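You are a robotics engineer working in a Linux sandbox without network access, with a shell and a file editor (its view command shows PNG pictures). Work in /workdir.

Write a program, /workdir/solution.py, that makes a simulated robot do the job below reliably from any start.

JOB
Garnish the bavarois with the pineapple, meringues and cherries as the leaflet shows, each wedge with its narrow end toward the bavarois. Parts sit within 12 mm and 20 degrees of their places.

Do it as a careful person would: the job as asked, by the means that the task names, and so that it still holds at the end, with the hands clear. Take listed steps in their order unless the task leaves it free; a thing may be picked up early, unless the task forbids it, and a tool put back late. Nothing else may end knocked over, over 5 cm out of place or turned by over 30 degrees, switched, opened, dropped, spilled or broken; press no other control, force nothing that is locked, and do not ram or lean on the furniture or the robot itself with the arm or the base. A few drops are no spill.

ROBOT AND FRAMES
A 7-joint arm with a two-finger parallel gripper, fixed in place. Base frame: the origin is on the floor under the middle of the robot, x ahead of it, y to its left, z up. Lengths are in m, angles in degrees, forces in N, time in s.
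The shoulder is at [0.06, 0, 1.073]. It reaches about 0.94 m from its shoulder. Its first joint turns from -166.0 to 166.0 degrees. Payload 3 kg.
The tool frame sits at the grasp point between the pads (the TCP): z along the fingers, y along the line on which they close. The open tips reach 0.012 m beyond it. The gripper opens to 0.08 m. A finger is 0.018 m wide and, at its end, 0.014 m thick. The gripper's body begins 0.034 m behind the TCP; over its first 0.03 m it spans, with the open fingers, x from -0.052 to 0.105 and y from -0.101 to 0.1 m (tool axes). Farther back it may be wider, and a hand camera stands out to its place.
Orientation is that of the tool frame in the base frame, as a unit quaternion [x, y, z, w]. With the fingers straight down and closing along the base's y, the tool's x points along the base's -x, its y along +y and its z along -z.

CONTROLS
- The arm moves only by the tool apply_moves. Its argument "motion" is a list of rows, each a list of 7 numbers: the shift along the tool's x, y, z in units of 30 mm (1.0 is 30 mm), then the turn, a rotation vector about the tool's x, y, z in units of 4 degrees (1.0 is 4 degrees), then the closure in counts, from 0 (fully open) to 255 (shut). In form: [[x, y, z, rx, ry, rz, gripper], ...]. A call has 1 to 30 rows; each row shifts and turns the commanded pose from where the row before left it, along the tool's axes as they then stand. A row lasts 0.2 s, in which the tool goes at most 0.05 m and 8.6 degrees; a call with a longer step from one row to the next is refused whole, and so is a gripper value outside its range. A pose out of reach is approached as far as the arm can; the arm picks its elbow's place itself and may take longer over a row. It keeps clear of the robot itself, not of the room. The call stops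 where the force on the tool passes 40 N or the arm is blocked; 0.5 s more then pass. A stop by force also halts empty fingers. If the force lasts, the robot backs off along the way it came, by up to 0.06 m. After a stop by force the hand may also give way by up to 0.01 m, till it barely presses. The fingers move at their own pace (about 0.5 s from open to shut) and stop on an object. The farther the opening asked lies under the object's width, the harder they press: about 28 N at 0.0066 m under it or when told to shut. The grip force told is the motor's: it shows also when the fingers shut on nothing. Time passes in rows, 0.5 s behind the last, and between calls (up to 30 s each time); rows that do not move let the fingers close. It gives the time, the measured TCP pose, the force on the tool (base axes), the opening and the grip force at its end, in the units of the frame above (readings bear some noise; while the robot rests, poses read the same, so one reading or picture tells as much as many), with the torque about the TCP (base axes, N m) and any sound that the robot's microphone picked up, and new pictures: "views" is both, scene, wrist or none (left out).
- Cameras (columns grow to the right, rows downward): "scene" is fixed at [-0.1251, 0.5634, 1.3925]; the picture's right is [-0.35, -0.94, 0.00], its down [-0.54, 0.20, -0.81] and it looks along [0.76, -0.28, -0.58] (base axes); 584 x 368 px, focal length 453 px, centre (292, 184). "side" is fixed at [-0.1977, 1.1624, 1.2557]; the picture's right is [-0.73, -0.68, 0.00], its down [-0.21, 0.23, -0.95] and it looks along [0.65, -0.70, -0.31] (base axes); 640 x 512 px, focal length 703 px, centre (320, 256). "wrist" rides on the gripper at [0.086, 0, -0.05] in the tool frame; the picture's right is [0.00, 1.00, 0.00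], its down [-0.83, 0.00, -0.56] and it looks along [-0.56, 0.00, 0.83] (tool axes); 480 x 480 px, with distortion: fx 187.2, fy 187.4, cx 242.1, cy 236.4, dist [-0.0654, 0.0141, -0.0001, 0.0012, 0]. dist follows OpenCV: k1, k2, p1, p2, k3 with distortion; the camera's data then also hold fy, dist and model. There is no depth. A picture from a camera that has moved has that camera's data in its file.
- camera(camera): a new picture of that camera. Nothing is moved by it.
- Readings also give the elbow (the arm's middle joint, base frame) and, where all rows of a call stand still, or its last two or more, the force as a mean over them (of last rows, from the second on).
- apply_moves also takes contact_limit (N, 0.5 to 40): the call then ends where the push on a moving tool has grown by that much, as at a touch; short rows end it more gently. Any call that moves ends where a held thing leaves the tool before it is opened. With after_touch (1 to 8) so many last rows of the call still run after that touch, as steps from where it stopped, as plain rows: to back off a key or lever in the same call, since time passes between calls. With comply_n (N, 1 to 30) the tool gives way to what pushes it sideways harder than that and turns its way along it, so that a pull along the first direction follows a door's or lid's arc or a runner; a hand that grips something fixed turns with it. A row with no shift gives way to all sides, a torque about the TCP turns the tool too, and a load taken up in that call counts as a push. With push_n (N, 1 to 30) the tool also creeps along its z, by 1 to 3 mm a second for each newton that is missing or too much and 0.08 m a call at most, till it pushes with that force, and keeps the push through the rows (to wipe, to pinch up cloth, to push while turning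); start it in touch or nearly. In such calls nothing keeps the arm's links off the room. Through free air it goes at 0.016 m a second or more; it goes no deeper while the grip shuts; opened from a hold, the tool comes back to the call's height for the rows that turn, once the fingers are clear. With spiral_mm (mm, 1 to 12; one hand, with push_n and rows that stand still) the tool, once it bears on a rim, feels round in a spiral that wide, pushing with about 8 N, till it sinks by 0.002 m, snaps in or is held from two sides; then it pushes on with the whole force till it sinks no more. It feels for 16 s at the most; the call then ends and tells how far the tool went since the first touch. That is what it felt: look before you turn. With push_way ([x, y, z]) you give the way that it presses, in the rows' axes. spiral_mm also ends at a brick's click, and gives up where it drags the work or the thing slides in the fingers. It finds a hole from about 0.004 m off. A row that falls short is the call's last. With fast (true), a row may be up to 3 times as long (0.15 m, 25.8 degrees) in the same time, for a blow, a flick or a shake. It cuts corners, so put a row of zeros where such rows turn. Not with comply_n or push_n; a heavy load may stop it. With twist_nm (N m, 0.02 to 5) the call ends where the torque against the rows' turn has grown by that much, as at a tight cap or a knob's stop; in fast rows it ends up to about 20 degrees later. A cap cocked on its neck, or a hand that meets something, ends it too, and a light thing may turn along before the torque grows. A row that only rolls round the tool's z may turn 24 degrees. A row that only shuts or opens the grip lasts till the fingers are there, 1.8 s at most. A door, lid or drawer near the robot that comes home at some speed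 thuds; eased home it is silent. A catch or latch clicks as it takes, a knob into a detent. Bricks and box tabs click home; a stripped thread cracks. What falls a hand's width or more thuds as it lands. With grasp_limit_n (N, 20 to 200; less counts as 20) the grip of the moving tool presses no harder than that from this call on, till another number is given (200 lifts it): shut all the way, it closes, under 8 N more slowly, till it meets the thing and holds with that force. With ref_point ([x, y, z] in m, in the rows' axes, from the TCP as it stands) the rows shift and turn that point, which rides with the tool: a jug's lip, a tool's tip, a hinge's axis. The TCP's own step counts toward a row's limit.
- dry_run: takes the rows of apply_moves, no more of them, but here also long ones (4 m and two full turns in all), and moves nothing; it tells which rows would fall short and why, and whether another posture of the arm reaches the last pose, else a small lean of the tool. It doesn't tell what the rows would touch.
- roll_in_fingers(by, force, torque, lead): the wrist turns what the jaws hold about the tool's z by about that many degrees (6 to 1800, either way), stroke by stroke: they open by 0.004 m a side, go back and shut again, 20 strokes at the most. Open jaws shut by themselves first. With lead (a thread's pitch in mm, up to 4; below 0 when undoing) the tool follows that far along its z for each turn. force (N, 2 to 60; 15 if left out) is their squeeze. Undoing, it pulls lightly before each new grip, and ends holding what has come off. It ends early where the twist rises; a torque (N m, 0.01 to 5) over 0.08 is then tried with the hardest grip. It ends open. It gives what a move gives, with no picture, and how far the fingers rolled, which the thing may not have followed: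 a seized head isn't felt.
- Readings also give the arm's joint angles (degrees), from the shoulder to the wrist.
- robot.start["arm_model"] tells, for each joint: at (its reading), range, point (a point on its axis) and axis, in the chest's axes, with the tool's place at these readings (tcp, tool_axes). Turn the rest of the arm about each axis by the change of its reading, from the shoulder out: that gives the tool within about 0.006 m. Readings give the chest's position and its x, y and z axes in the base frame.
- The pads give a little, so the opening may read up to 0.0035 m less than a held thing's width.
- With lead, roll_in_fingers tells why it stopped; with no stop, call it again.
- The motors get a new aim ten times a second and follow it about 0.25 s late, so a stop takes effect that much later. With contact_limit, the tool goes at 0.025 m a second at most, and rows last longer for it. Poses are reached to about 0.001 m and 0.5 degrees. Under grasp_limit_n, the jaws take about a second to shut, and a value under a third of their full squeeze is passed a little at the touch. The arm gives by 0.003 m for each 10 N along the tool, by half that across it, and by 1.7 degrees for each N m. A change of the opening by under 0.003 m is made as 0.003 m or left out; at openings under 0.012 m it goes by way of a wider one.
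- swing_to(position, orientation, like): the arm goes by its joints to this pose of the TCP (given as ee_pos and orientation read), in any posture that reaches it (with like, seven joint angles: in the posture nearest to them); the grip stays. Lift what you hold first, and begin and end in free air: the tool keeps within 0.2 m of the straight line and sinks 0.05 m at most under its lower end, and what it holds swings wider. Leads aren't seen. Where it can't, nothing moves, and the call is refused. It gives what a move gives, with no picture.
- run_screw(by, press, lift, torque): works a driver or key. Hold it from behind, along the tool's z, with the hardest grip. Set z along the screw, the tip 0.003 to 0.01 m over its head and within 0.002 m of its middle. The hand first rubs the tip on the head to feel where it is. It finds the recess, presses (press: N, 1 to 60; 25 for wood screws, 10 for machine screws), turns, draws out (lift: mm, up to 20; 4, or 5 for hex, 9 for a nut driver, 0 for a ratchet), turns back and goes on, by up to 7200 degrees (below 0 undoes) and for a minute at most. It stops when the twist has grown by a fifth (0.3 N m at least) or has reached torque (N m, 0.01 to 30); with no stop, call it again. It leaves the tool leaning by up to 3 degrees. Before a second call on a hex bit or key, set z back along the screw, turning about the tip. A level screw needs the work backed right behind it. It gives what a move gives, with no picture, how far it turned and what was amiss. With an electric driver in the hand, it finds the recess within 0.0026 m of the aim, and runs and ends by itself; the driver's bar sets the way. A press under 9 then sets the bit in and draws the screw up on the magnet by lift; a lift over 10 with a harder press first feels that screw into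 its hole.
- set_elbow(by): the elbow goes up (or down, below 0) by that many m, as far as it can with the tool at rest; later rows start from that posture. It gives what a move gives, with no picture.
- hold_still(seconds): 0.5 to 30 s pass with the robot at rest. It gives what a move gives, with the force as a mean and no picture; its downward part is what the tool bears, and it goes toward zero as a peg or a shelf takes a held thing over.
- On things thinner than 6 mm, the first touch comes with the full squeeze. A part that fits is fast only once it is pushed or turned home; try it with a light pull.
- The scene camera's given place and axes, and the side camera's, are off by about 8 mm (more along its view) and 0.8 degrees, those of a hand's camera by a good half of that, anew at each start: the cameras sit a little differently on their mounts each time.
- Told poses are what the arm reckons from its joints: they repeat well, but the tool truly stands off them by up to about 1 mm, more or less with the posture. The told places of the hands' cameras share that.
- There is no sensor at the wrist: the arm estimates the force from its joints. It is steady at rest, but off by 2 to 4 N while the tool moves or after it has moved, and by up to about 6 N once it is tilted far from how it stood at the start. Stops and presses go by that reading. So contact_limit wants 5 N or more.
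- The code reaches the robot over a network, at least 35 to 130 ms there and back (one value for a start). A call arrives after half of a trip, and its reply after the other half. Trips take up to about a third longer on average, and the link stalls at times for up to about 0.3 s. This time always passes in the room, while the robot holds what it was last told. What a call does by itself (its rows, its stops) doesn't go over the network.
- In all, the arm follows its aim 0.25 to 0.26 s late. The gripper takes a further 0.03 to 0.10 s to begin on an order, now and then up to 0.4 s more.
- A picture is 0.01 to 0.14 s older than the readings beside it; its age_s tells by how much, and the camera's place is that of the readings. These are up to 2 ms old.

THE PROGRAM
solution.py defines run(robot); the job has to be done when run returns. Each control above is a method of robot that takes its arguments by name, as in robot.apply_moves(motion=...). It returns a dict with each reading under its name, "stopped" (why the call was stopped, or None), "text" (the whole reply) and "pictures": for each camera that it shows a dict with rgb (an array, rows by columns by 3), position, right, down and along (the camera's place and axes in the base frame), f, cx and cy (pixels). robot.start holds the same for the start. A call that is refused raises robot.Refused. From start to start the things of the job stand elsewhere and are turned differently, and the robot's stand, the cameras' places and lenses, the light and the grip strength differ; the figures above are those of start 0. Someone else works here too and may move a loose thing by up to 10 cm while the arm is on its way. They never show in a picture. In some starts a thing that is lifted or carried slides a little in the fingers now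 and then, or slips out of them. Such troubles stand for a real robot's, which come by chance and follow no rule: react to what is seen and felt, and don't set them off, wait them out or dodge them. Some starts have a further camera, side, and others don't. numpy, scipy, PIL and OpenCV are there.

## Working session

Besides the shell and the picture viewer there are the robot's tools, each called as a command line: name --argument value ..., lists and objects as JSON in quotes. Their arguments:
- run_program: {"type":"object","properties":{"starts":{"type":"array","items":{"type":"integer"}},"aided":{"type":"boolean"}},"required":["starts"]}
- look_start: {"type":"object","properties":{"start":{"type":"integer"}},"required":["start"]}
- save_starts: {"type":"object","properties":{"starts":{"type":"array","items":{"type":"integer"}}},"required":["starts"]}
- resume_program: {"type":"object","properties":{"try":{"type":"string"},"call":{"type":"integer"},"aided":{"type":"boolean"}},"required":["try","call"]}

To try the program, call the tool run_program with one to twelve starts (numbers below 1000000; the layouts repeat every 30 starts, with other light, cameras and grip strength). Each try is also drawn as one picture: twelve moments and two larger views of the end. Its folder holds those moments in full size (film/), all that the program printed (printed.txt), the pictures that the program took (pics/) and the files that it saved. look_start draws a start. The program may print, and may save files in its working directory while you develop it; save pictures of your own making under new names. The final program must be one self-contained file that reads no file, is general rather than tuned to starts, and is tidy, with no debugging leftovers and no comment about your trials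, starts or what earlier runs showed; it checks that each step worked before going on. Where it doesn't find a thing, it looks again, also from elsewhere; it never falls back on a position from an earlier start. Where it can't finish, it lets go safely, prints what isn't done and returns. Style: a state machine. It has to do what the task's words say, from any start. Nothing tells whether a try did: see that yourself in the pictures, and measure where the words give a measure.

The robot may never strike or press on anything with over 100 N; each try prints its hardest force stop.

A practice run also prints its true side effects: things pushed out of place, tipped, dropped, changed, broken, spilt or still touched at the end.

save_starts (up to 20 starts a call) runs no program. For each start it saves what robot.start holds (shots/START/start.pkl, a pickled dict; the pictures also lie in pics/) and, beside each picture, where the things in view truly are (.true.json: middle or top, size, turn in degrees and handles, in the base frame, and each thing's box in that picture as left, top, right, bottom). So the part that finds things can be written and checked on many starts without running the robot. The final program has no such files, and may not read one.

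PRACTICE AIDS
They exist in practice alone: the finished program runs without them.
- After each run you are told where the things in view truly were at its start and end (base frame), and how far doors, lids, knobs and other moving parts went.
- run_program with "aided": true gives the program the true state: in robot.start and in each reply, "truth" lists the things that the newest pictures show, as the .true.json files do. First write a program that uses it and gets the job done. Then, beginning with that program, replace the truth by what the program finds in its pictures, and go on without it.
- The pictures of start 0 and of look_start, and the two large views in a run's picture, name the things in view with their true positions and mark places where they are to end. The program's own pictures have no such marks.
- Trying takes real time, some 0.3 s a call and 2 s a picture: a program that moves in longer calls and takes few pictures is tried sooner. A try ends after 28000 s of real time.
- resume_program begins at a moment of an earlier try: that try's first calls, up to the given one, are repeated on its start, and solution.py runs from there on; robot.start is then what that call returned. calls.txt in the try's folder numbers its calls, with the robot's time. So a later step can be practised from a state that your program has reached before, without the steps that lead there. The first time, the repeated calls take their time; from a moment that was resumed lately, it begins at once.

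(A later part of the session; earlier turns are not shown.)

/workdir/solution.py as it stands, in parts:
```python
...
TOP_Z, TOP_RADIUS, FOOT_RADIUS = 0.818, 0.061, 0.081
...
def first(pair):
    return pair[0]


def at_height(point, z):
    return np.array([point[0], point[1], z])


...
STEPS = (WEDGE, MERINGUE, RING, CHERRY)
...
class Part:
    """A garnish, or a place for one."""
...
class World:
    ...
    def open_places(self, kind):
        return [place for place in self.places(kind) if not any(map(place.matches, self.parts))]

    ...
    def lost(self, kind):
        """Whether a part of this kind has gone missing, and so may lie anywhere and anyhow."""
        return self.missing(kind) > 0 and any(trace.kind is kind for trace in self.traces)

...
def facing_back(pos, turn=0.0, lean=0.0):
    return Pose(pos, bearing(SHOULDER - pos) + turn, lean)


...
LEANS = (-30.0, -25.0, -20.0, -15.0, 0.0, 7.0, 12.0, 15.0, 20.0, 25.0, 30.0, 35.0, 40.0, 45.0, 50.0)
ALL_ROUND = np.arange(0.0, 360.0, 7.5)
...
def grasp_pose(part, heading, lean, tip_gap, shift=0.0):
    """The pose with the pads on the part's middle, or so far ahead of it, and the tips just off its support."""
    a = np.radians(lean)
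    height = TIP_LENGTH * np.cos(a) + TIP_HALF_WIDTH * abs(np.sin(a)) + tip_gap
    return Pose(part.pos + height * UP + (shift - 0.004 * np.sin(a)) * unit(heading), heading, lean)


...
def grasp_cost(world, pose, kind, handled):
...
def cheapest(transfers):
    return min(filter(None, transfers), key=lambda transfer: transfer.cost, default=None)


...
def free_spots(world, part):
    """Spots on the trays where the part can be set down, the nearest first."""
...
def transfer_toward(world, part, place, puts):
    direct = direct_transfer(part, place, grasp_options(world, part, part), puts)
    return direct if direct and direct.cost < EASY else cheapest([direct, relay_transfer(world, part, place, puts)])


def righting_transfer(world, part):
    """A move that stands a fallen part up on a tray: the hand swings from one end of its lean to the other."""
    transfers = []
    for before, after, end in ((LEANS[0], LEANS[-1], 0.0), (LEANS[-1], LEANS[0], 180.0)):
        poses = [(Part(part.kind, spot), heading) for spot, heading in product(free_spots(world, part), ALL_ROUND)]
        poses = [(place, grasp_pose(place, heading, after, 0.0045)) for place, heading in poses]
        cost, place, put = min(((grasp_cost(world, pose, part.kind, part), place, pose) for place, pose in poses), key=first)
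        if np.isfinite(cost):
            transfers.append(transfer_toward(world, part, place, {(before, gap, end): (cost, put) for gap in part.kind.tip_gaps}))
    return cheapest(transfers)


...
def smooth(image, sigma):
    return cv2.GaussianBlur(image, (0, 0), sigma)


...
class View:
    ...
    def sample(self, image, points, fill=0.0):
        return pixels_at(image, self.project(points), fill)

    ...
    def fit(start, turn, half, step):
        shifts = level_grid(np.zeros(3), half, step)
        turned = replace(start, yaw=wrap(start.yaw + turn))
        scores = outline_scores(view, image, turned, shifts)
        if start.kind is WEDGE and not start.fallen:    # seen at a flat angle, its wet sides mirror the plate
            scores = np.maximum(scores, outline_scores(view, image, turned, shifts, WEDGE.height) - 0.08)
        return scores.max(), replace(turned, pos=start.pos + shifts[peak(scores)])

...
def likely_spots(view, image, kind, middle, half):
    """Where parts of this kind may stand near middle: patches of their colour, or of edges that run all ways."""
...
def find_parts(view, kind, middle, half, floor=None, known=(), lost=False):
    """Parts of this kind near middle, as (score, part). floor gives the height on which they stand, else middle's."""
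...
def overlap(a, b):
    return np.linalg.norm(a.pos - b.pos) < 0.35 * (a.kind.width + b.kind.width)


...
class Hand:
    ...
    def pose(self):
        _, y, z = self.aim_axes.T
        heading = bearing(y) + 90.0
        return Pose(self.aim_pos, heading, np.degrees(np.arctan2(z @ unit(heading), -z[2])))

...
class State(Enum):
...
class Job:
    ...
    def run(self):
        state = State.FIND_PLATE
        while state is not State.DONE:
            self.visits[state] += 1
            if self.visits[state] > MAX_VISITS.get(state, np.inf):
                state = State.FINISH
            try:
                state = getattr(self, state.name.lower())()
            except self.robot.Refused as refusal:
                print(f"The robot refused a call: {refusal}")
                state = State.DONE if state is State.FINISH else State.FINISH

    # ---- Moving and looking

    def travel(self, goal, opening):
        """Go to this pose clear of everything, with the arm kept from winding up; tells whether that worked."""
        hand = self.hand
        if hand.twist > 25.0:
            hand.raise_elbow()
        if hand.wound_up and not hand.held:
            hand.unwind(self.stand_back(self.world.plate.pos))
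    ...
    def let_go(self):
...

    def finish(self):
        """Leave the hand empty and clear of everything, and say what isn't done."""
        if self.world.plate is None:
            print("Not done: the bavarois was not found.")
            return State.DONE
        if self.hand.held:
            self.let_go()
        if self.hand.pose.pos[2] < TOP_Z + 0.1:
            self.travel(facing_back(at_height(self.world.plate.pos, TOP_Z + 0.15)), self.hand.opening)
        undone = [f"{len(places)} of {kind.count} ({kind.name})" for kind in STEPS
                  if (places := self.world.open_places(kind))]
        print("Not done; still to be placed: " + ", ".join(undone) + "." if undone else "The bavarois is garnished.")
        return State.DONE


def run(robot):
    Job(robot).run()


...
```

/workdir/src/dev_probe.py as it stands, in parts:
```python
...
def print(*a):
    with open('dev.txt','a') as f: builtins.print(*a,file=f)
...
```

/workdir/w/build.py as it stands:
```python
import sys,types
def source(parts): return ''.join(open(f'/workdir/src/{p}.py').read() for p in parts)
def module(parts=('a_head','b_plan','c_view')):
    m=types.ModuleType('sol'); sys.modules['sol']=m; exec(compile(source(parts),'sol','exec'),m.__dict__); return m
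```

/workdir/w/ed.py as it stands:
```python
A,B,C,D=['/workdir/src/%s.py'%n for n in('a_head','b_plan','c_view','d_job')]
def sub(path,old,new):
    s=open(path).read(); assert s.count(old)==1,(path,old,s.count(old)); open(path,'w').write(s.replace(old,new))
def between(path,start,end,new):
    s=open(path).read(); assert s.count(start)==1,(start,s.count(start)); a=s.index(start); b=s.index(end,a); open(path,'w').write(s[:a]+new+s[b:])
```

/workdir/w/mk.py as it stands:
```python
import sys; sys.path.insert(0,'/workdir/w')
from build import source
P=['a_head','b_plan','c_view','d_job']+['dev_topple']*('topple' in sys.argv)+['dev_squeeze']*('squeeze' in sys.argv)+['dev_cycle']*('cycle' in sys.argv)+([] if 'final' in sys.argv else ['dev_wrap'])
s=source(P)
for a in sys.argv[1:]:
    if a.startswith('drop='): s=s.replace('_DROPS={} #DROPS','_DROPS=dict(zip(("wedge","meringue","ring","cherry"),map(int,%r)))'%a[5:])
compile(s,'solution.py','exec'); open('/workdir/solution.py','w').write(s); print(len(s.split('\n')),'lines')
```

run_program --starts '[5,27,29,7,12,18]' --aided true

```text
start 5: the program ran to its end; ended at 410 s after 240 calls; force stops 0; side effects: none; picture: runs/042_start5/film.png
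truly, at the start (base frame, m): pineapple ring middle [0.034, 0.576, 0.751], turned 6.0 degrees; pineapple wedge middle [0.096, 0.432, 0.752], turned 26.0 degrees; meringue middle [0.611, 0.621, 0.757], turned 2.0 degrees; cocktail cherry middle [0.615, 0.502, 0.753], turned 2.0 degrees; pineapple wedge middle [0.006, 0.422, 0.752], turned 106.0 degrees; meringue middle [0.521, 0.617, 0.757], turned 2.0 degrees; cocktail cherry middle [0.525, 0.499, 0.753], turned 2.0 degrees; pineapple wedge middle [0.088, 0.503, 0.752], turned -149.0 degrees; meringue middle [0.613, 0.559, 0.757], turned 2.0 degrees; cocktail cherry middle [0.617, 0.449, 0.753], turned 2.0 degrees; pineapple wedge middle [-0.002, 0.493, 0.752], turned -54.0 degrees; meringue middle [0.523, 0.555, 0.757], turned 2.0 degrees; cocktail cherry middle [0.527, 0.446, 0.753], turned 2.0 degrees; bavarois middle [0.315, 0.518, 0.779], turned 0.0 degrees; baking tray middle [0.043, 0.501, 0.746], turned 6.0 degrees
truly, at the end (base frame, m): pineapple ring middle [0.315, 0.518, 0.825], turned -25.0 degrees; pineapple wedge middle [0.415, 0.517, 0.756], turned -1.0 degrees; meringue middle [0.384, 0.448, 0.761], turned 62.0 degrees; cocktail cherry middle [0.286, 0.547, 0.822], turned 77.0 degrees; pineapple wedge middle [0.219, 0.518, 0.756], turned 179.0 degrees; meringue middle [0.245, 0.45, 0.761], turned -13.0 degrees; cocktail cherry middle [0.344, 0.549, 0.822], turned -21.0 degrees; pineapple wedge middle [0.314, 0.617, 0.756], turned 90.0 degrees; meringue middle [0.245, 0.589, 0.761], turned -81.0 degrees; cocktail cherry middle [0.284, 0.489, 0.822], turned -29.0 degrees; pineapple wedge middle [0.315, 0.421, 0.756], turned -91.0 degrees; meringue middle [0.384, 0.588, 0.761], turned -88.0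 degrees; cocktail cherry middle [0.345, 0.489, 0.822], turned 62.0 degrees; bavarois middle [0.315, 0.518, 0.779], turned 0.0 degrees; leaflet middle [0.178, 0.842, 0.873], turned -18.0 degrees; baking tray middle [0.043, 0.501, 0.746], turned 6.0 degrees
truly, parts that move: white pizza box right back ear turns from 90 (shut) to 0 (open) degrees: 0 at the start, 0 to 0 on the way, 0 at the end; white pizza box right front ear turns from 90 (shut) to 0 (open) degrees: -0 at the start, -0 to -0 on the way, -0 at the end; white pizza box right side turns from 90 (shut) to 0 (open) degrees: 0 at the start, 0 to 0 on the way, 0 at the end
The bavarois is garnished.

start 27: the program ran to its end; ended at 425 s after 246 calls; force stops 0; side effects: none; picture: runs/042_start27/film.png
truly, at the start (base frame, m): pineapple ring middle [0.005, 0.638, 0.751], turned 15.0 degrees; pineapple wedge middle [0.088, 0.505, 0.752], turned 35.0 degrees; meringue middle [0.621, 0.642, 0.757], turned 1.0 degrees; cocktail cherry middle [0.623, 0.523, 0.753], turned 1.0 degrees; pineapple wedge middle [0.001, 0.482, 0.752], turned 115.0 degrees; meringue middle [0.531, 0.64, 0.757], turned 1.0 degrees; cocktail cherry middle [0.533, 0.521, 0.753], turned 1.0 degrees; pineapple wedge middle [0.069, 0.574, 0.752], turned -140.0 degrees; meringue middle [0.622, 0.58, 0.757], turned 1.0 degrees; cocktail cherry middle [0.623, 0.47, 0.753], turned 1.0 degrees; pineapple wedge middle [-0.018, 0.551, 0.752], turned -45.0 degrees; meringue middle [0.532, 0.578, 0.757], turned 1.0 degrees; cocktail cherry middle [0.533, 0.468, 0.753], turned 1.0 degrees; baking tray middle [0.025, 0.566, 0.746], turned 15.0 degrees; bavarois middle [0.315, 0.568, 0.779], turned 0.0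 degrees
truly, at the end (base frame, m): pineapple ring middle [0.315, 0.569, 0.825], turned -15.0 degrees; pineapple wedge middle [0.217, 0.567, 0.756], turned -180.0 degrees; meringue middle [0.384, 0.497, 0.761], turned 90.0 degrees; cocktail cherry middle [0.345, 0.597, 0.822], turned -14.0 degrees; pineapple wedge middle [0.413, 0.567, 0.756], turned 0.0 degrees; meringue middle [0.383, 0.635, 0.761], turned 157.0 degrees; cocktail cherry middle [0.345, 0.538, 0.822], turned 68.0 degrees; pineapple wedge middle [0.316, 0.663, 0.756], turned 89.0 degrees; meringue middle [0.246, 0.636, 0.761], turned -81.0 degrees; cocktail cherry middle [0.284, 0.597, 0.822], turned 60.0 degrees; pineapple wedge middle [0.314, 0.47, 0.756], turned -91.0 degrees; meringue middle [0.245, 0.498, 0.761], turned 90.0 degrees; cocktail cherry middle [0.286, 0.537, 0.822], turned -30.0 degrees; bavarois middle [0.315, 0.568, 0.779], turned 0.0 degrees; baking tray middle [0.577, 0.556, 0.746], turned 1.0 degrees; leaflet middle [0.21, 0.837, 0.873], turned 2.0 degrees
The bavarois is garnished.

start 29: the program ran to its end; ended at 601 s after 318 calls; force stops 0; side effects: none; picture: runs/042_start29/film.png
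truly, at the start (base frame, m): pineapple ring middle [0.417, 0.478, 0.751], turned -35.0 degrees; pineapple wedge middle [0.366, 0.329, 0.752], turned -15.0 degrees; meringue middle [0.887, 0.057, 0.757], turned -40.0 degrees; cocktail cherry middle [0.811, -0.034, 0.753], turned -40.0 degrees; pineapple wedge middle [0.293, 0.382, 0.752], turned 65.0 degrees; meringue middle [0.818, 0.115, 0.757], turned -40.0 degrees; cocktail cherry middle [0.742, 0.024, 0.753], turned -40.0 degrees; pineapple wedge middle [0.408, 0.388, 0.752], turned 170.0 degrees; meringue middle [0.848, 0.01, 0.757], turned -40.0 degrees; cocktail cherry middle [0.777, -0.075, 0.753], turned -40.0 degrees; pineapple wedge middle [0.335, 0.44, 0.752], turned -95.0 degrees; meringue middle [0.778, 0.067, 0.757], turned -40.0 degrees; cocktail cherry middle [0.708, -0.017, 0.753], turned -40.0 degrees; baking tray middle [0.373, 0.417, 0.746], turned -35.0 degrees
truly, at the end (base frame, m): pineapple ring middle [0.587, 0.214, 0.825], turned -63.0 degrees; pineapple wedge middle [0.657, 0.283, 0.756], turned 47.0 degrees; meringue middle [0.588, 0.117, 0.761], turned 19.0 degrees; cocktail cherry middle [0.588, 0.256, 0.822], turned 40.0 degrees; pineapple wedge middle [0.522, 0.282, 0.756], turned 135.0 degrees; meringue middle [0.492, 0.215, 0.761], turned 59.0 degrees; cocktail cherry middle [0.631, 0.215, 0.822], turned -63.0 degrees; pineapple wedge middle [0.658, 0.147, 0.755], turned -45.0 degrees; meringue middle [0.589, 0.313, 0.761], turned -129.0 degrees; cocktail cherry middle [0.547, 0.215, 0.822], turned -76.0 degrees; pineapple wedge middle [0.52, 0.146, 0.756], turned -136.0 degrees; meringue middle [0.684, 0.215, 0.761], turned -130.0 degrees; cocktail cherry middle [0.588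, 0.173, 0.822], turned 14.0 degrees; bavarois middle [0.589, 0.214, 0.779], turned -45.0 degrees; baking tray middle [0.373, 0.417, 0.746], turned -35.0 degrees; leaflet middle [0.592, 0.607, 0.873], turned -42.0 degrees
The bavarois is garnished.

start 7: the program ran to its end; ended at 426 s after 252 calls; force stops 0; side effects: none; picture: runs/042_start7/film.png
truly, at the start (base frame, m): pineapple ring middle [-0.012, 0.631, 0.751], turned 6.0 degrees; pineapple wedge middle [0.05, 0.487, 0.752], turned 26.0 degrees; meringue middle [0.586, 0.656, 0.757], turned 1.0 degrees; cocktail cherry middle [0.588, 0.537, 0.753], turned 1.0 degrees; pineapple wedge middle [-0.04, 0.477, 0.752], turned 106.0 degrees; meringue middle [0.496, 0.655, 0.757], turned 1.0 degrees; cocktail cherry middle [0.498, 0.536, 0.753], turned 1.0 degrees; pineapple wedge middle [0.042, 0.559, 0.752], turned -149.0 degrees; meringue middle [0.587, 0.594, 0.757], turned 1.0 degrees; cocktail cherry middle [0.588, 0.484, 0.753], turned 1.0 degrees; pineapple wedge middle [-0.048, 0.549, 0.752], turned -54.0 degrees; meringue middle [0.497, 0.593, 0.757], turned 1.0 degrees; cocktail cherry middle [0.498, 0.483, 0.753], turned 1.0 degrees; bavarois middle [0.265, 0.568, 0.779], turned 0.0 degrees
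truly, at the end (base frame, m): pineapple ring middle [0.265, 0.568, 0.825], turned -17.0 degrees; pineapple wedge middle [0.363, 0.567, 0.756], turned 0.0 degrees; meringue middle [0.333, 0.498, 0.761], turned 90.0 degrees; cocktail cherry middle [0.234, 0.538, 0.822], turned -23.0 degrees; pineapple wedge middle [0.168, 0.57, 0.756], turned 177.0 degrees; meringue middle [0.194, 0.5, 0.761], turned -16.0 degrees; cocktail cherry middle [0.236, 0.598, 0.822], turned 66.0 degrees; pineapple wedge middle [0.266, 0.665, 0.756], turned 89.0 degrees; meringue middle [0.196, 0.64, 0.761], turned -82.0 degrees; cocktail cherry middle [0.294, 0.598, 0.822], turned -38.0 degrees; pineapple wedge middle [0.263, 0.472, 0.756], turned -89.0 degrees; meringue middle [0.335, 0.636, 0.761], turned -91.0 degrees; cocktail cherry middle [0.294, 0.538, 0.822], turned 60.0 degrees; bavarois middle [0.265, 0.568, 0.779], turned 0.0 degrees; baking tray middle [0.542, 0.57, 0.746], turned 1.0 degrees; baking tray middle [-0.003, 0.557, 0.746], turned 6.0 degrees
The bavarois is garnished.

start 12: the program ran to its end; ended at 440 s after 242 calls; force stops 0; side effects: none; picture: runs/042_start12/film.png
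truly, at the start (base frame, m): pineapple ring middle [0.035, 0.58, 0.751], turned 9.0 degrees; pineapple wedge middle [0.102, 0.439, 0.752], turned 29.0 degrees; meringue middle [0.686, 0.593, 0.757], turned 12.0 degrees; cocktail cherry middle [0.71, 0.476, 0.753], turned 12.0 degrees; pineapple wedge middle [0.014, 0.425, 0.752], turned 109.0 degrees; meringue middle [0.598, 0.574, 0.757], turned 12.0 degrees; cocktail cherry middle [0.622, 0.458, 0.753], turned 12.0 degrees; pineapple wedge middle [0.092, 0.51, 0.752], turned -146.0 degrees; meringue middle [0.698, 0.532, 0.757], turned 12.0 degrees; cocktail cherry middle [0.721, 0.424, 0.753], turned 12.0 degrees; pineapple wedge middle [0.003, 0.497, 0.752], turned -51.0 degrees; meringue middle [0.61, 0.514, 0.757], turned 12.0 degrees; cocktail cherry middle [0.633, 0.406, 0.753], turned 12.0 degrees
truly, at the end (base frame, m): pineapple ring middle [0.365, 0.52, 0.825], turned -22.0 degrees; pineapple wedge middle [0.464, 0.518, 0.756], turned -1.0 degrees; meringue middle [0.435, 0.448, 0.761], turned 98.0 degrees; cocktail cherry middle [0.336, 0.548, 0.822], turned 91.0 degrees; pineapple wedge middle [0.268, 0.519, 0.756], turned -180.0 degrees; meringue middle [0.435, 0.589, 0.761], turned 110.0 degrees; cocktail cherry middle [0.395, 0.489, 0.822], turned 88.0 degrees; pineapple wedge middle [0.366, 0.617, 0.756], turned 89.0 degrees; meringue middle [0.296, 0.589, 0.761], turned -41.0 degrees; cocktail cherry middle [0.395, 0.547, 0.822], turned -29.0 degrees; pineapple wedge middle [0.365, 0.422, 0.756], turned -89.0 degrees; meringue middle [0.296, 0.45, 0.761], turned 102.0 degrees; cocktail cherry middle [0.336, 0.488, 0.822], turned -32.0 degrees; bavarois middle [0.365, 0.518, 0.779], turned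 0.0 degrees; leaflet middle [0.18, 0.802, 0.873], turned -6.0 degrees; baking tray middle [0.047, 0.506, 0.746], turned 9.0 degrees
The bavarois is garnished.

start 18: the program ran to its end; ended at 412 s after 244 calls; force stops 0; side effects: none; picture: runs/042_start18/film.png
truly, at the start (base frame, m): pineapple ring middle [0.429, 0.483, 0.751], turned -30.0 degrees; pineapple wedge middle [0.393, 0.33, 0.752], turned -10.0 degrees; meringue middle [0.892, 0.04, 0.757], turned -20.0 degrees; cocktail cherry middle [0.852, -0.071, 0.753], turned -20.0 degrees; pineapple wedge middle [0.315, 0.375, 0.752], turned 70.0 degrees; meringue middle [0.808, 0.071, 0.757], turned -20.0 degrees; cocktail cherry middle [0.767, -0.041, 0.753], turned -20.0 degrees; pineapple wedge middle [0.429, 0.393, 0.752], turned 175.0 degrees; meringue middle [0.871, -0.018, 0.757], turned -20.0 degrees; cocktail cherry middle [0.834, -0.121, 0.753], turned -20.0 degrees; pineapple wedge middle [0.351, 0.438, 0.752], turned -90.0 degrees; meringue middle [0.787, 0.013, 0.757], turned -20.0 degrees; cocktail cherry middle [0.749, -0.091, 0.753], turned -20.0 degrees
truly, at the end (base frame, m): pineapple ring middle [0.588, 0.213, 0.825], turned -53.0 degrees; pineapple wedge middle [0.521, 0.283, 0.756], turned 135.0 degrees; meringue middle [0.589, 0.116, 0.761], turned 25.0 degrees; cocktail cherry middle [0.632, 0.213, 0.822], turned -48.0 degrees; pineapple wedge middle [0.658, 0.145, 0.756], turned -45.0 degrees; meringue middle [0.688, 0.214, 0.761], turned -117.0 degrees; cocktail cherry middle [0.59, 0.172, 0.822], turned 40.0 degrees; pineapple wedge middle [0.66, 0.283, 0.756], turned 45.0 degrees; meringue middle [0.591, 0.313, 0.761], turned -89.0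 degrees; cocktail cherry middle [0.59, 0.256, 0.822], turned 15.0 degrees; pineapple wedge middle [0.522, 0.145, 0.756], turned -136.0 degrees; meringue middle [0.493, 0.214, 0.761], turned 92.0 degrees; cocktail cherry middle [0.547, 0.214, 0.822], turned -80.0 degrees; bavarois middle [0.589, 0.214, 0.779], turned -45.0 degrees; leaflet middle [0.674, 0.515, 0.873], turned -47.0 degrees; baking tray middle [0.391, 0.418, 0.746], turned -30.0 degrees
The bavarois is garnished.
```

```bash
cd /workdir; python3 w/sum.py 042 6 | cut -c1-200 | head -70; cat w/sum.py | head -50
```

```text
== 042_start12 The bavarois is garnished. | t 440
== 042_start18 The bavarois is garnished. | t 412
    75   35 approach> choose   err [-39.4  35.5] y4 n 4414
    78   37 approach> choose   err [-14.4  12.4] y2 n 4414
== 042_start27 The bavarois is garnished. | t 424
== 042_start29 The bavarois is garnished. | t 601
    69   34 inspect > choose   placed [ 3.5 -2.9] y-0 n 4414
    ! carry 114.4 [0.6041, 0.2307, 0.8496] [-0.6, 0.3, -2.2] 0.0184 0.0 ['heard: thud', 'stopped in row 25: the held thing left the tool; the commanded pose is now the measur
    114   58 carry   > recover  open 18.4/0.0 rel [-90.4  39.7  67.4] tilt 0
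    119   59 recover > choose    n 3414
    119   63 choose  > search
== 042_start5 The bavarois is garnished. | t 410
== 042_start7 The bavarois is garnished. | t 426
# sum.py RUNPREFIX : outcome of each run from the last truth, plus the odd lines of dev.txt
import sys,glob,pickle,re,numpy as np
for d in sorted(sum((glob.glob(f'/workdir/runs/{p}*') for p in sys.argv[1].split(',')),[])):
    try: T=open(d+'/dev.txt').read().split('\n')
    except Exception: print(d,'no dev.txt'); continue
    print('==',d.split('/')[-1],open(d+'/printed.txt').read().strip()[-200:],'| t',[l for l in T if l.strip()][-1].split()[0])
    n=0
    for i,l in enumerate(T):
        odd=('DROP' in l or 'recover' in l or 'search' in l or re.search(r'(approach|align) *> choose',l) or ('!' in l and 'changed by as much' not in l) or re.search(r'tilt ?(\d\d+)',l) and 'inspect' in l and int(re.search(r'tilt ?(\d\d+)',l)[1])>20
             or re.search(r'find_pla> (?!measure)|measure_> (?!find_tra)|find_tra> (?!choose)|choose *> finish|inspect > inspect',l) and 0 or re.search(r'measure_> find_pla|find_tra> find_tra|inspect > inspect',l))
        m=re.search(r'placed \[ *(\S+) +(\S+) *\]',l)
        if m and np.hypot(float(m[1]),float(m[2]))>4: odd=True
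        if odd and (n:=n+1)<int(sys.argv[2] if len(sys.argv)>2 else 14): print("   ",l.strip()[:170])
```

```bash
cd /workdir; python3 w/mk.py final; cat > w/lint.py <<'E'
import ast,re,sys,collections
s=open('/workdir/solution.py').read(); t=ast.parse(s)
words=collections.Counter(re.findall(r'[A-Za-z_]\w*',re.sub(r'"""[\s\S]*?"""|#.*','',s)))
defs=set()
for n in ast.walk(t):
    if isinstance(n,(ast.FunctionDef,ast.ClassDef)): defs.add(n.name)
    if isinstance(n,ast.Name) and isinstance(n.ctx,ast.Store): defs.add(n.id)
    if isinstance(n,ast.Attribute) and isinstance(n.ctx,ast.Store): defs.add(n.attr)
    if isinstance(n,ast.alias): defs.add(n.asname or n.name)
print('once:',[d for d in defs if words[d]<2])
for f in ast.walk(t):
    if isinstance(f,ast.FunctionDef):
        loads={n.id for n in ast.walk(f) if isinstance(n,ast.Name) and isinstance(n.ctx,ast.Load)}
        st={n.id for n in ast.walk(f) if isinstance(n,ast.Name) and isinstance(n.ctx,ast.Store)}|{a.arg for a in f.args.args}
        u=st-loads-{'_','self'}
        if u: print('unused in',f.name,u)
L=s.split('\n'); print('lines',len(L),'>120:',[(i+1,len(l)) for i,l in enumerate(L) if len(l)>120])
E
python3 w/lint.py
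```

```text
1450 lines
once: ['grasp', 'approach', 'find_trays', 'carry', 'choose', 'align', 'measure_plate', 'search', 'inspect', 'recover', 'finish']
lines 1450 >120: [(476, 125), (478, 130), (483, 121), (683, 122), (762, 127), (887, 125), (922, 127), (975, 125), (999, 122), (1102, 125), (1109, 122), (1330, 127)]
```

```bash
cd /workdir; ls runs | wc -l; ls runs/*/dev.txt | wc -l; grep -l "inspect > inspect" runs/*/dev.txt | head; echo; for f in runs/03[3-9]*/dev.txt runs/04*/dev.txt; do grep -H -E "(approach|align) *> choose" $f | head -2 | cut -c6-110; done | awk '{print}' | head -70; df -h /workdir | tail -1
```

```text
162
135

033_start11/dev.txt:   48   22 approach> choose   err [-0.1  0.2] y1 n 4414
033_start11/dev.txt:   82   38 approach> choose   err [-0.7 -0.4] y2 n 4414
033_start19/dev.txt:   72   34 approach> choose   err [0.2 0.4] y4 n 3414
033_start19/dev.txt:  240  132 approach> choose   err [ 2.5 -1.7] n 4414
033_start2/dev.txt:   73   32 approach> choose   err [-0.4  0.9] y-2 n 4514
033_start22/dev.txt:   50   22 approach> choose   err [-1.7  0.4] y-1 n 4414
033_start7/dev.txt:   50   24 approach> choose   err [ 0.2 -0.6] y0 n 4414
033_start7/dev.txt:  242  122 approach> choose   err [-0.  -1.8] n 3414
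034_start0/dev.txt:  746  169 approach> choose   err [-3.1 -3. ] tilt119 n 4414
034_start0/dev.txt:  820  198 approach> choose   err [-3.1 -3. ] tilt119 n 4314
035_start0/dev.txt:  463   65 approach> choose   err [ 0.  -0.3] y171 tilt90 n 4414
035_start0/dev.txt:  491   81 approach> choose   err [ 1.7 -4.9] y-34 tilt90 n 4414
036_start7/dev.txt:  683  194 align   > choose   err [-7.1 -0.3] tilt119 n 4414
036_start7/dev.txt:  693  199 align   > choose   err [ 0.5 -4.7] tilt131 n 4414
037_start1/dev.txt:  246  135 approach> choose   err [ -1.9 -62. ] n 4314
037_start21/dev.txt:   54   22 approach> choose   err [58.2 -6.6] y-9 n 4514
037_start26/dev.txt:  135   65 approach> choose   err [ 8.1 53.3] y1 n 3414
037_start5/dev.txt:  244  130 approach> choose   err [-0.  -0.5] n 4414
037_start5/dev.txt:  252  132 approach> choose   err [ 3. 10.] n 4414
038_start10/dev.txt:   98   50 approach> choose   err [-52.3   1. ] y2 n 3414
038_start10/dev.txt:  534  319 approach> choose   err [ 1.  -0.7] tilt97 n 4414
038_start13/dev.txt:  106   41 approach> choose   err [0.6 1.5] y97 n 4414
038_start13/dev.txt:  190   86 approach> choose   err [0.7 0.3] y1 n 4414
038_start27/dev.txt:  150   76 approach> choose   err [-35.8 -56.5] y4 n 3414
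038_start3/dev.txt:   75   37 approach> choose   err [-48.2  16.4] y-7 n 4414
038_start3/dev.txt:   79   39 approach> choose   err [-22.4   7.3] y4 n 4414
038_start5/dev.txt:   55   23 align   > choose   err [54.6 38.7] y-16 n 3414
038_start5/dev.txt:   64   28 approach> choose   err [5.1 3.8] y2 n 4414
040_start5/dev.txt:   83   37 align   > choose   err [-44.7  37.7] y-2 n 4414
042_start18/dev.txt:   75   35 approach> choose   err [-39.4  35.5] y4 n 4414
042_start18/dev.txt:   78   37 approach> choose   err [-14.4  12.4] y2 n 4414
042_start29/dev.txt:  154   73 approach> choose   err [ 0.6 -0.6] y-90 tilt90 n 4414
042_start29/dev.txt:  192   92 align   > choose   err [ 1.9 -4. ] y2 tilt90 n 4414
/dev/vda        252G  9.1G   73G  12% /
```

```bash
cd /workdir; awk 'length>120 {print FILENAME": "FNR": "$0}' src/a_head.py src/b_plan.py src/c_view.py src/d_job.py; ls runs/042_start18; head -5 runs/042_start18/calls.txt | cut -c1-200
```

```text
src/b_plan.py: 270:         cost, place, put = min(((grasp_cost(world, pose, part.kind, part), place, pose) for place, pose in poses), key=first)
src/b_plan.py: 272:             transfers.append(transfer_toward(world, part, place, {(before, gap, end): (cost, put) for gap in part.kind.tip_gaps}))
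src/b_plan.py: 277:     """For each loose part a move or None: first for those that have fallen or lie by a place, then the easiest first."""
src/c_view.py: 149:             outer, inner = (view.sample(view.light, tries[:, :, None] + r * circle) for r in (rim + 0.0008, rim - 0.0008))
src/c_view.py: 228:             edge = smooth(np.where(seen, np.tanh(np.maximum(crossing - 2 * parallel, 0) / 0.012), 0.3).astype(np.float32), 2.0)
src/c_view.py: 353:     return max((fit(guess, turn, 0.0016, 0.0004) for _, guess in rough[:3] for turn in np.arange(-6.0, 6.1, 1.5)), key=merit)
src/c_view.py: 388:     fresh = [Part(kind, at_height(pos, floor(pos)) if floor else pos) for pos in likely_spots(view, image, kind, middle, half)]
src/c_view.py: 441:             found.extend((score, part) for score, part in find_parts(view, kind, level, half, floor, known, world.lost(kind))
src/c_view.py: 465:         if sum(other.kind is part.kind for other in shown) < part.kind.count and not any(overlap(part, o) for o in shown):
src/d_job.py: 83:         """Swing to this pose with the arm straightened. The tool swings wide, so the pose has to be high over everything."""
src/d_job.py: 90:         """Go down gently; tells whether the goal was reached. The force is only estimated, so a touch is checked once."""
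src/d_job.py: 311:         """Look for a part that is missing or can't be taken: where it was last, on the trays and the plate, then all round."""
calls.txt
dev.txt
film
film.png
log.pkl
pics
printed.txt
solution.py
1 4.1 s apply_moves
2 4.1 s camera
3 12.9 s apply_moves
4 12.9 s camera
5 16.6 s apply_moves
```

```bash
cd /workdir; python3 - <<'E'
import sys
sys.path.insert(0,'/workdir/w')
from ed import *
sub(B,'''    transfers = []
    for before, after, end in ((LEANS[0], LEANS[-1], 0.0), (LEANS[-1], LEANS[0], 180.0)):
        poses = [(Part(part.kind, spot), heading) for spot, heading in product(free_spots(world, part), ALL_ROUND)]
        poses = [(place, grasp_pose(place, heading, after, 0.0045)) for place, heading in poses]
        cost, place, put = min(((grasp_cost(world, pose, part.kind, part), place, pose) for place, pose in poses), key=first)
        if np.isfinite(cost):
            transfers.append(transfer_toward(world, part, place, {(before, gap, end): (cost, put) for gap in part.kind.tip_gaps}))
    return cheapest(transfers)
''','''    places, transfers = [Part(part.kind, spot) for spot in free_spots(world, part)], []
    for before, after, end in ((LEANS[0], LEANS[-1], 0.0), (LEANS[-1], LEANS[0], 180.0)):
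        poses = [(place, grasp_pose(place, heading, after, 0.0045)) for place, heading in product(places, ALL_ROUND)]
        cost, place, put = min(((grasp_cost(world, pose, part.kind, part), place, pose) for place, pose in poses),
                               key=first, default=(np.inf, None, None))
        if np.isfinite(cost):
            puts = {(before, gap, end): (cost, put) for gap in part.kind.tip_gaps}
            transfers.append(transfer_toward(world, part, place, puts))
    return cheapest(transfers)
''')
sub(B,'"""For each loose part a move or None: first for those that have fallen or lie by a place, then the easiest first."""','"""For each loose part a move or None: those that have fallen, those that lie by a place, then the easiest."""')
sub(C,'''            outer, inner = (view.sample(view.light, tries[:, :, None] + r * circle) for r in (rim + 0.0008, rim - 0.0008))
''','''            outer, inner = (view.sample(view.light, tries[:, :, None] + (rim + out) * circle)
                            for out in (0.0008, -0.0008))
''')
sub(C,'''            edge = smooth(np.where(seen, np.tanh(np.maximum(crossing - 2 * parallel, 0) / 0.012), 0.3).astype(np.float32), 2.0)
''','''            edge = np.where(seen, np.tanh(np.maximum(crossing - 2 * parallel, 0) / 0.012), 0.3)
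            edge = smooth(edge.astype(np.float32), 2.0)
''')
sub(C,'''    return max((fit(guess, turn, 0.0016, 0.0004) for _, guess in rough[:3] for turn in np.arange(-6.0, 6.1, 1.5)), key=merit)
''','''    fine = [fit(guess, turn, 0.0016, 0.0004) for _, guess in rough[:3] for turn in np.arange(-6.0, 6.1, 1.5)]
    return max(fine, key=merit)
''')
sub(C,'''    fresh = [Part(kind, at_height(pos, floor(pos)) if floor else pos) for pos in likely_spots(view, image, kind, middle, half)]
''','''    fresh = [Part(kind, at_height(pos, floor(pos)) if floor else pos)
             for pos in likely_spots(view, image, kind, middle, half)]
''')
sub(C,'''            found.extend((score, part) for score, part in find_parts(view, kind, level, half, floor, known, world.lost(kind))
''','''            fits = find_parts(view, kind, level, half, floor, known, world.lost(kind))
            found.extend((score, part) for score, part in fits
''')
sub(C,'''        if sum(other.kind is part.kind for other in shown) < part.kind.count and not any(overlap(part, o) for o in shown):
''','''        alike = sum(other.kind is part.kind for other in shown)
        if alike < part.kind.count and not any(overlap(part, other) for other in shown):
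''')
sub(D,'"""Swing to this pose with the arm straightened. The tool swings wide, so the pose has to be high over everything."""','"""Swing to this pose with the arm straightened. The tool swings wide, so the pose has to be high up."""')
sub(D,'"""Go down gently; tells whether the goal was reached. The force is only estimated, so a touch is checked once."""','"""Go down gently; tells whether the goal was reached. The force is an estimate, so a touch is checked once."""')
sub(D,'"""Look for a part that is missing or can\'t be taken: where it was last, on the trays and the plate, then all round."""','"""Look for a part that is missing or can\'t be taken: where it was last, on trays and plate, then all round."""')
sub(D,'''                state = State.DONE if state is State.FINISH else State.FINISH
''','''                state = State.DONE if state is State.FINISH else State.FINISH
        print(self.report())

    def report(self):
        if self.world.plate is None:
            return "Not done: the bavarois was not found."
        undone = [f"{len(places)} of {kind.count} ({kind.name})" for kind in STEPS
                  if (places := self.world.open_places(kind))]
        return "Not done; still to be placed: " + ", ".join(undone) + "." if undone else "The bavarois is garnished."
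''')
s=open(D).read()
i=s.index('    def finish(self):'); j=s.index('def run(robot):')
s=s[:i]+'''    def finish(self):
        """Leave the hand empty and clear of everything."""
        if self.hand.held:
            self.let_go()
        if self.world.plate and self.hand.pose.pos[2] < TOP_Z + 0.1:
            self.travel(facing_back(at_height(self.world.plate.pos, TOP_Z + 0.15)), self.hand.opening)
        return State.DONE


'''+s[j:]
open(D,'w').write(s)
E
python3 w/mk.py final; python3 w/lint.py; grep -n -i -E "start [0-9]|trial|debug|earlier run|truth|open\(" solution.py; cp -r src src_bak_043; python3 -c "import solution"; cat runs/042_start29/dev.txt | sed -n 20,60p | cut -c1-170
```

```text
1459 lines
once: ['carry', 'find_trays', 'approach', 'choose', 'align', 'recover', 'inspect', 'measure_plate', 'finish', 'search', 'grasp']
lines 1459 >120: []
  103   52 align   > grasp    err [ 1.6 -1.4] y0 n 4414
  109   54 grasp   > carry    open 23.8/21.8 rel [0.4 0.6 9.8] tilt 0
   ! carry 114.4 [0.6041, 0.2307, 0.8496] [-0.6, 0.3, -2.2] 0.0184 0.0 ['heard: thud', 'stopped in row 25: the held thing left the tool; the commanded pose is now the mea
  114   58 carry   > recover  open 18.4/0.0 rel [-90.4  39.7  67.4] tilt 0
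  119   59 recover > choose    n 3414
  119   63 choose  > search   
  141   63 search  > choose    n 4414
  141   73 choose  > approach wedge FALLEN -148 [0.778 0.254 0.74 ] -> [0.387 0.361 0.744] cost 2.35 lean 0 h 14.0 turn 12 -61
  154   73 approach> choose   err [ 0.6 -0.6] y-90 tilt90 n 4414
  154   75 choose  > approach wedge [0.334 0.443 0.744] -> [0.519 0.146 0.748] cost 1.07 lean -20 h 19.4 turn 24 27
  159   75 approach> align    err [ 2.1 -1.8] y0 n 4414
  162   77 align   > grasp    err [ 2.1 -1.1] y0 n 4414
  170   79 grasp   > carry    open 23.2/13.4 rel [ 2.5 -1.4 11. ] tilt 1
  174   83 carry   > place    open 23.2/12.7 rel [ 2.3 -0.8 11.1] tilt 1
  178   84 place   > inspect  
  183   87 inspect > choose   placed [ 1.4 -0.4] y-1 n 4414
  183   90 choose  > approach wedge [0.782 0.256 0.74 ] -> [0.657 0.147 0.748] cost 0.42 lean 20 h 16.4 turn 93 -58
  188   90 approach> align    err [ 1.9 -4. ] y2 tilt90 n 4414
  192   92 align   > choose   err [ 1.9 -4. ] y2 tilt90 n 4414
  192   95 choose  > approach wedge FALLEN -150 [0.775 0.26  0.74 ] -> [0.387 0.361 0.744] cost 2.51 lean 0 h 14.0 turn 190 27
  200   95 approach> choose   err [ 4.4 -6.9] y-89 tilt90 n 4414
  200   97 choose  > approach wedge [0.778 0.253 0.74 ] -> [0.657 0.147 0.748] cost 0.91 lean 20 h 16.4 turn 116 -58
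  205   97 approach> choose   err [ 1.5 -0.2] y-15 tilt90 n 4414
  205  100 choose  > approach wedge FALLEN -148 [0.775 0.257 0.74 ] -> [0.387 0.361 0.744] cost 2.85 lean 0 h 14.0 turn 11 -61
  214  100 approach> choose   err [ 3.6 -4.4] y-90 tilt90 n 4414
  214  102 choose  > approach wedge [0.78  0.255 0.74 ] -> [0.657 0.147 0.748] cost 1.10 lean -20 h 19.4 turn -92 121
  219  102 approach> choose   err [-1.  -2.3] y14 tilt90 n 4414
  219  104 choose  > approach wedge FALLEN 26 [0.777 0.254 0.74 ] -> [0.387 0.361 0.744] cost 2.99 lean 0 h 14.0 turn 186 -66
  235  104 approach> choose   err [ 1.5 -0.6] y95 tilt90 n 4414
  235  108 choose  > approach wedge [0.777 0.253 0.74 ] -> [0.657 0.147 0.748] cost 1.42 lean 20 h 16.4 turn 114 -58
  241  108 approach> choose   err [ 1.5 -0.2] y-14 tilt90 n 4414
  241  111 choose  > approach wedge FALLEN -148 [0.775 0.258 0.74 ] -> [0.387 0.361 0.744] cost 3.15 lean 0 h 14.0 turn 51 -61
  248  111 approach> align    err [ 1.1 -2.3] y91 tilt90 n 4414
  251  113 align   > grasp    err [ 1.1 -2.5] y88 tilt90 n 4414
  257  115 grasp   > carry    open 27.4/11.2 rel [ 2.8 -1.8  1.4] tilt 93
   ! carry 260.9 [0.3871, 0.3618, 0.7813] [-0.6, -0.5, -1.5] 0.0262 0.0 ['stopped in row 19: the held thing left the tool; the commanded pose is now the measured one']
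  261  119 carry   > recover  open 26.2/0.0 rel [ 0.4 -3.  27.3] tilt 89
  266  120 recover > choose    n 4414
  266  125 choose  > approach wedge FALLEN 111 [0.385 0.361 0.744] -> [0.314 0.414 0.744] cost 1.88 lean 50/-30 h 24.1 turn 63 114
  276  125 approach> align    err [ 3.  -1.8] y90 tilt89 n 4414
  279  128 align   > grasp    err [ 2.9 -1.4] y90 tilt89 n 4414
```

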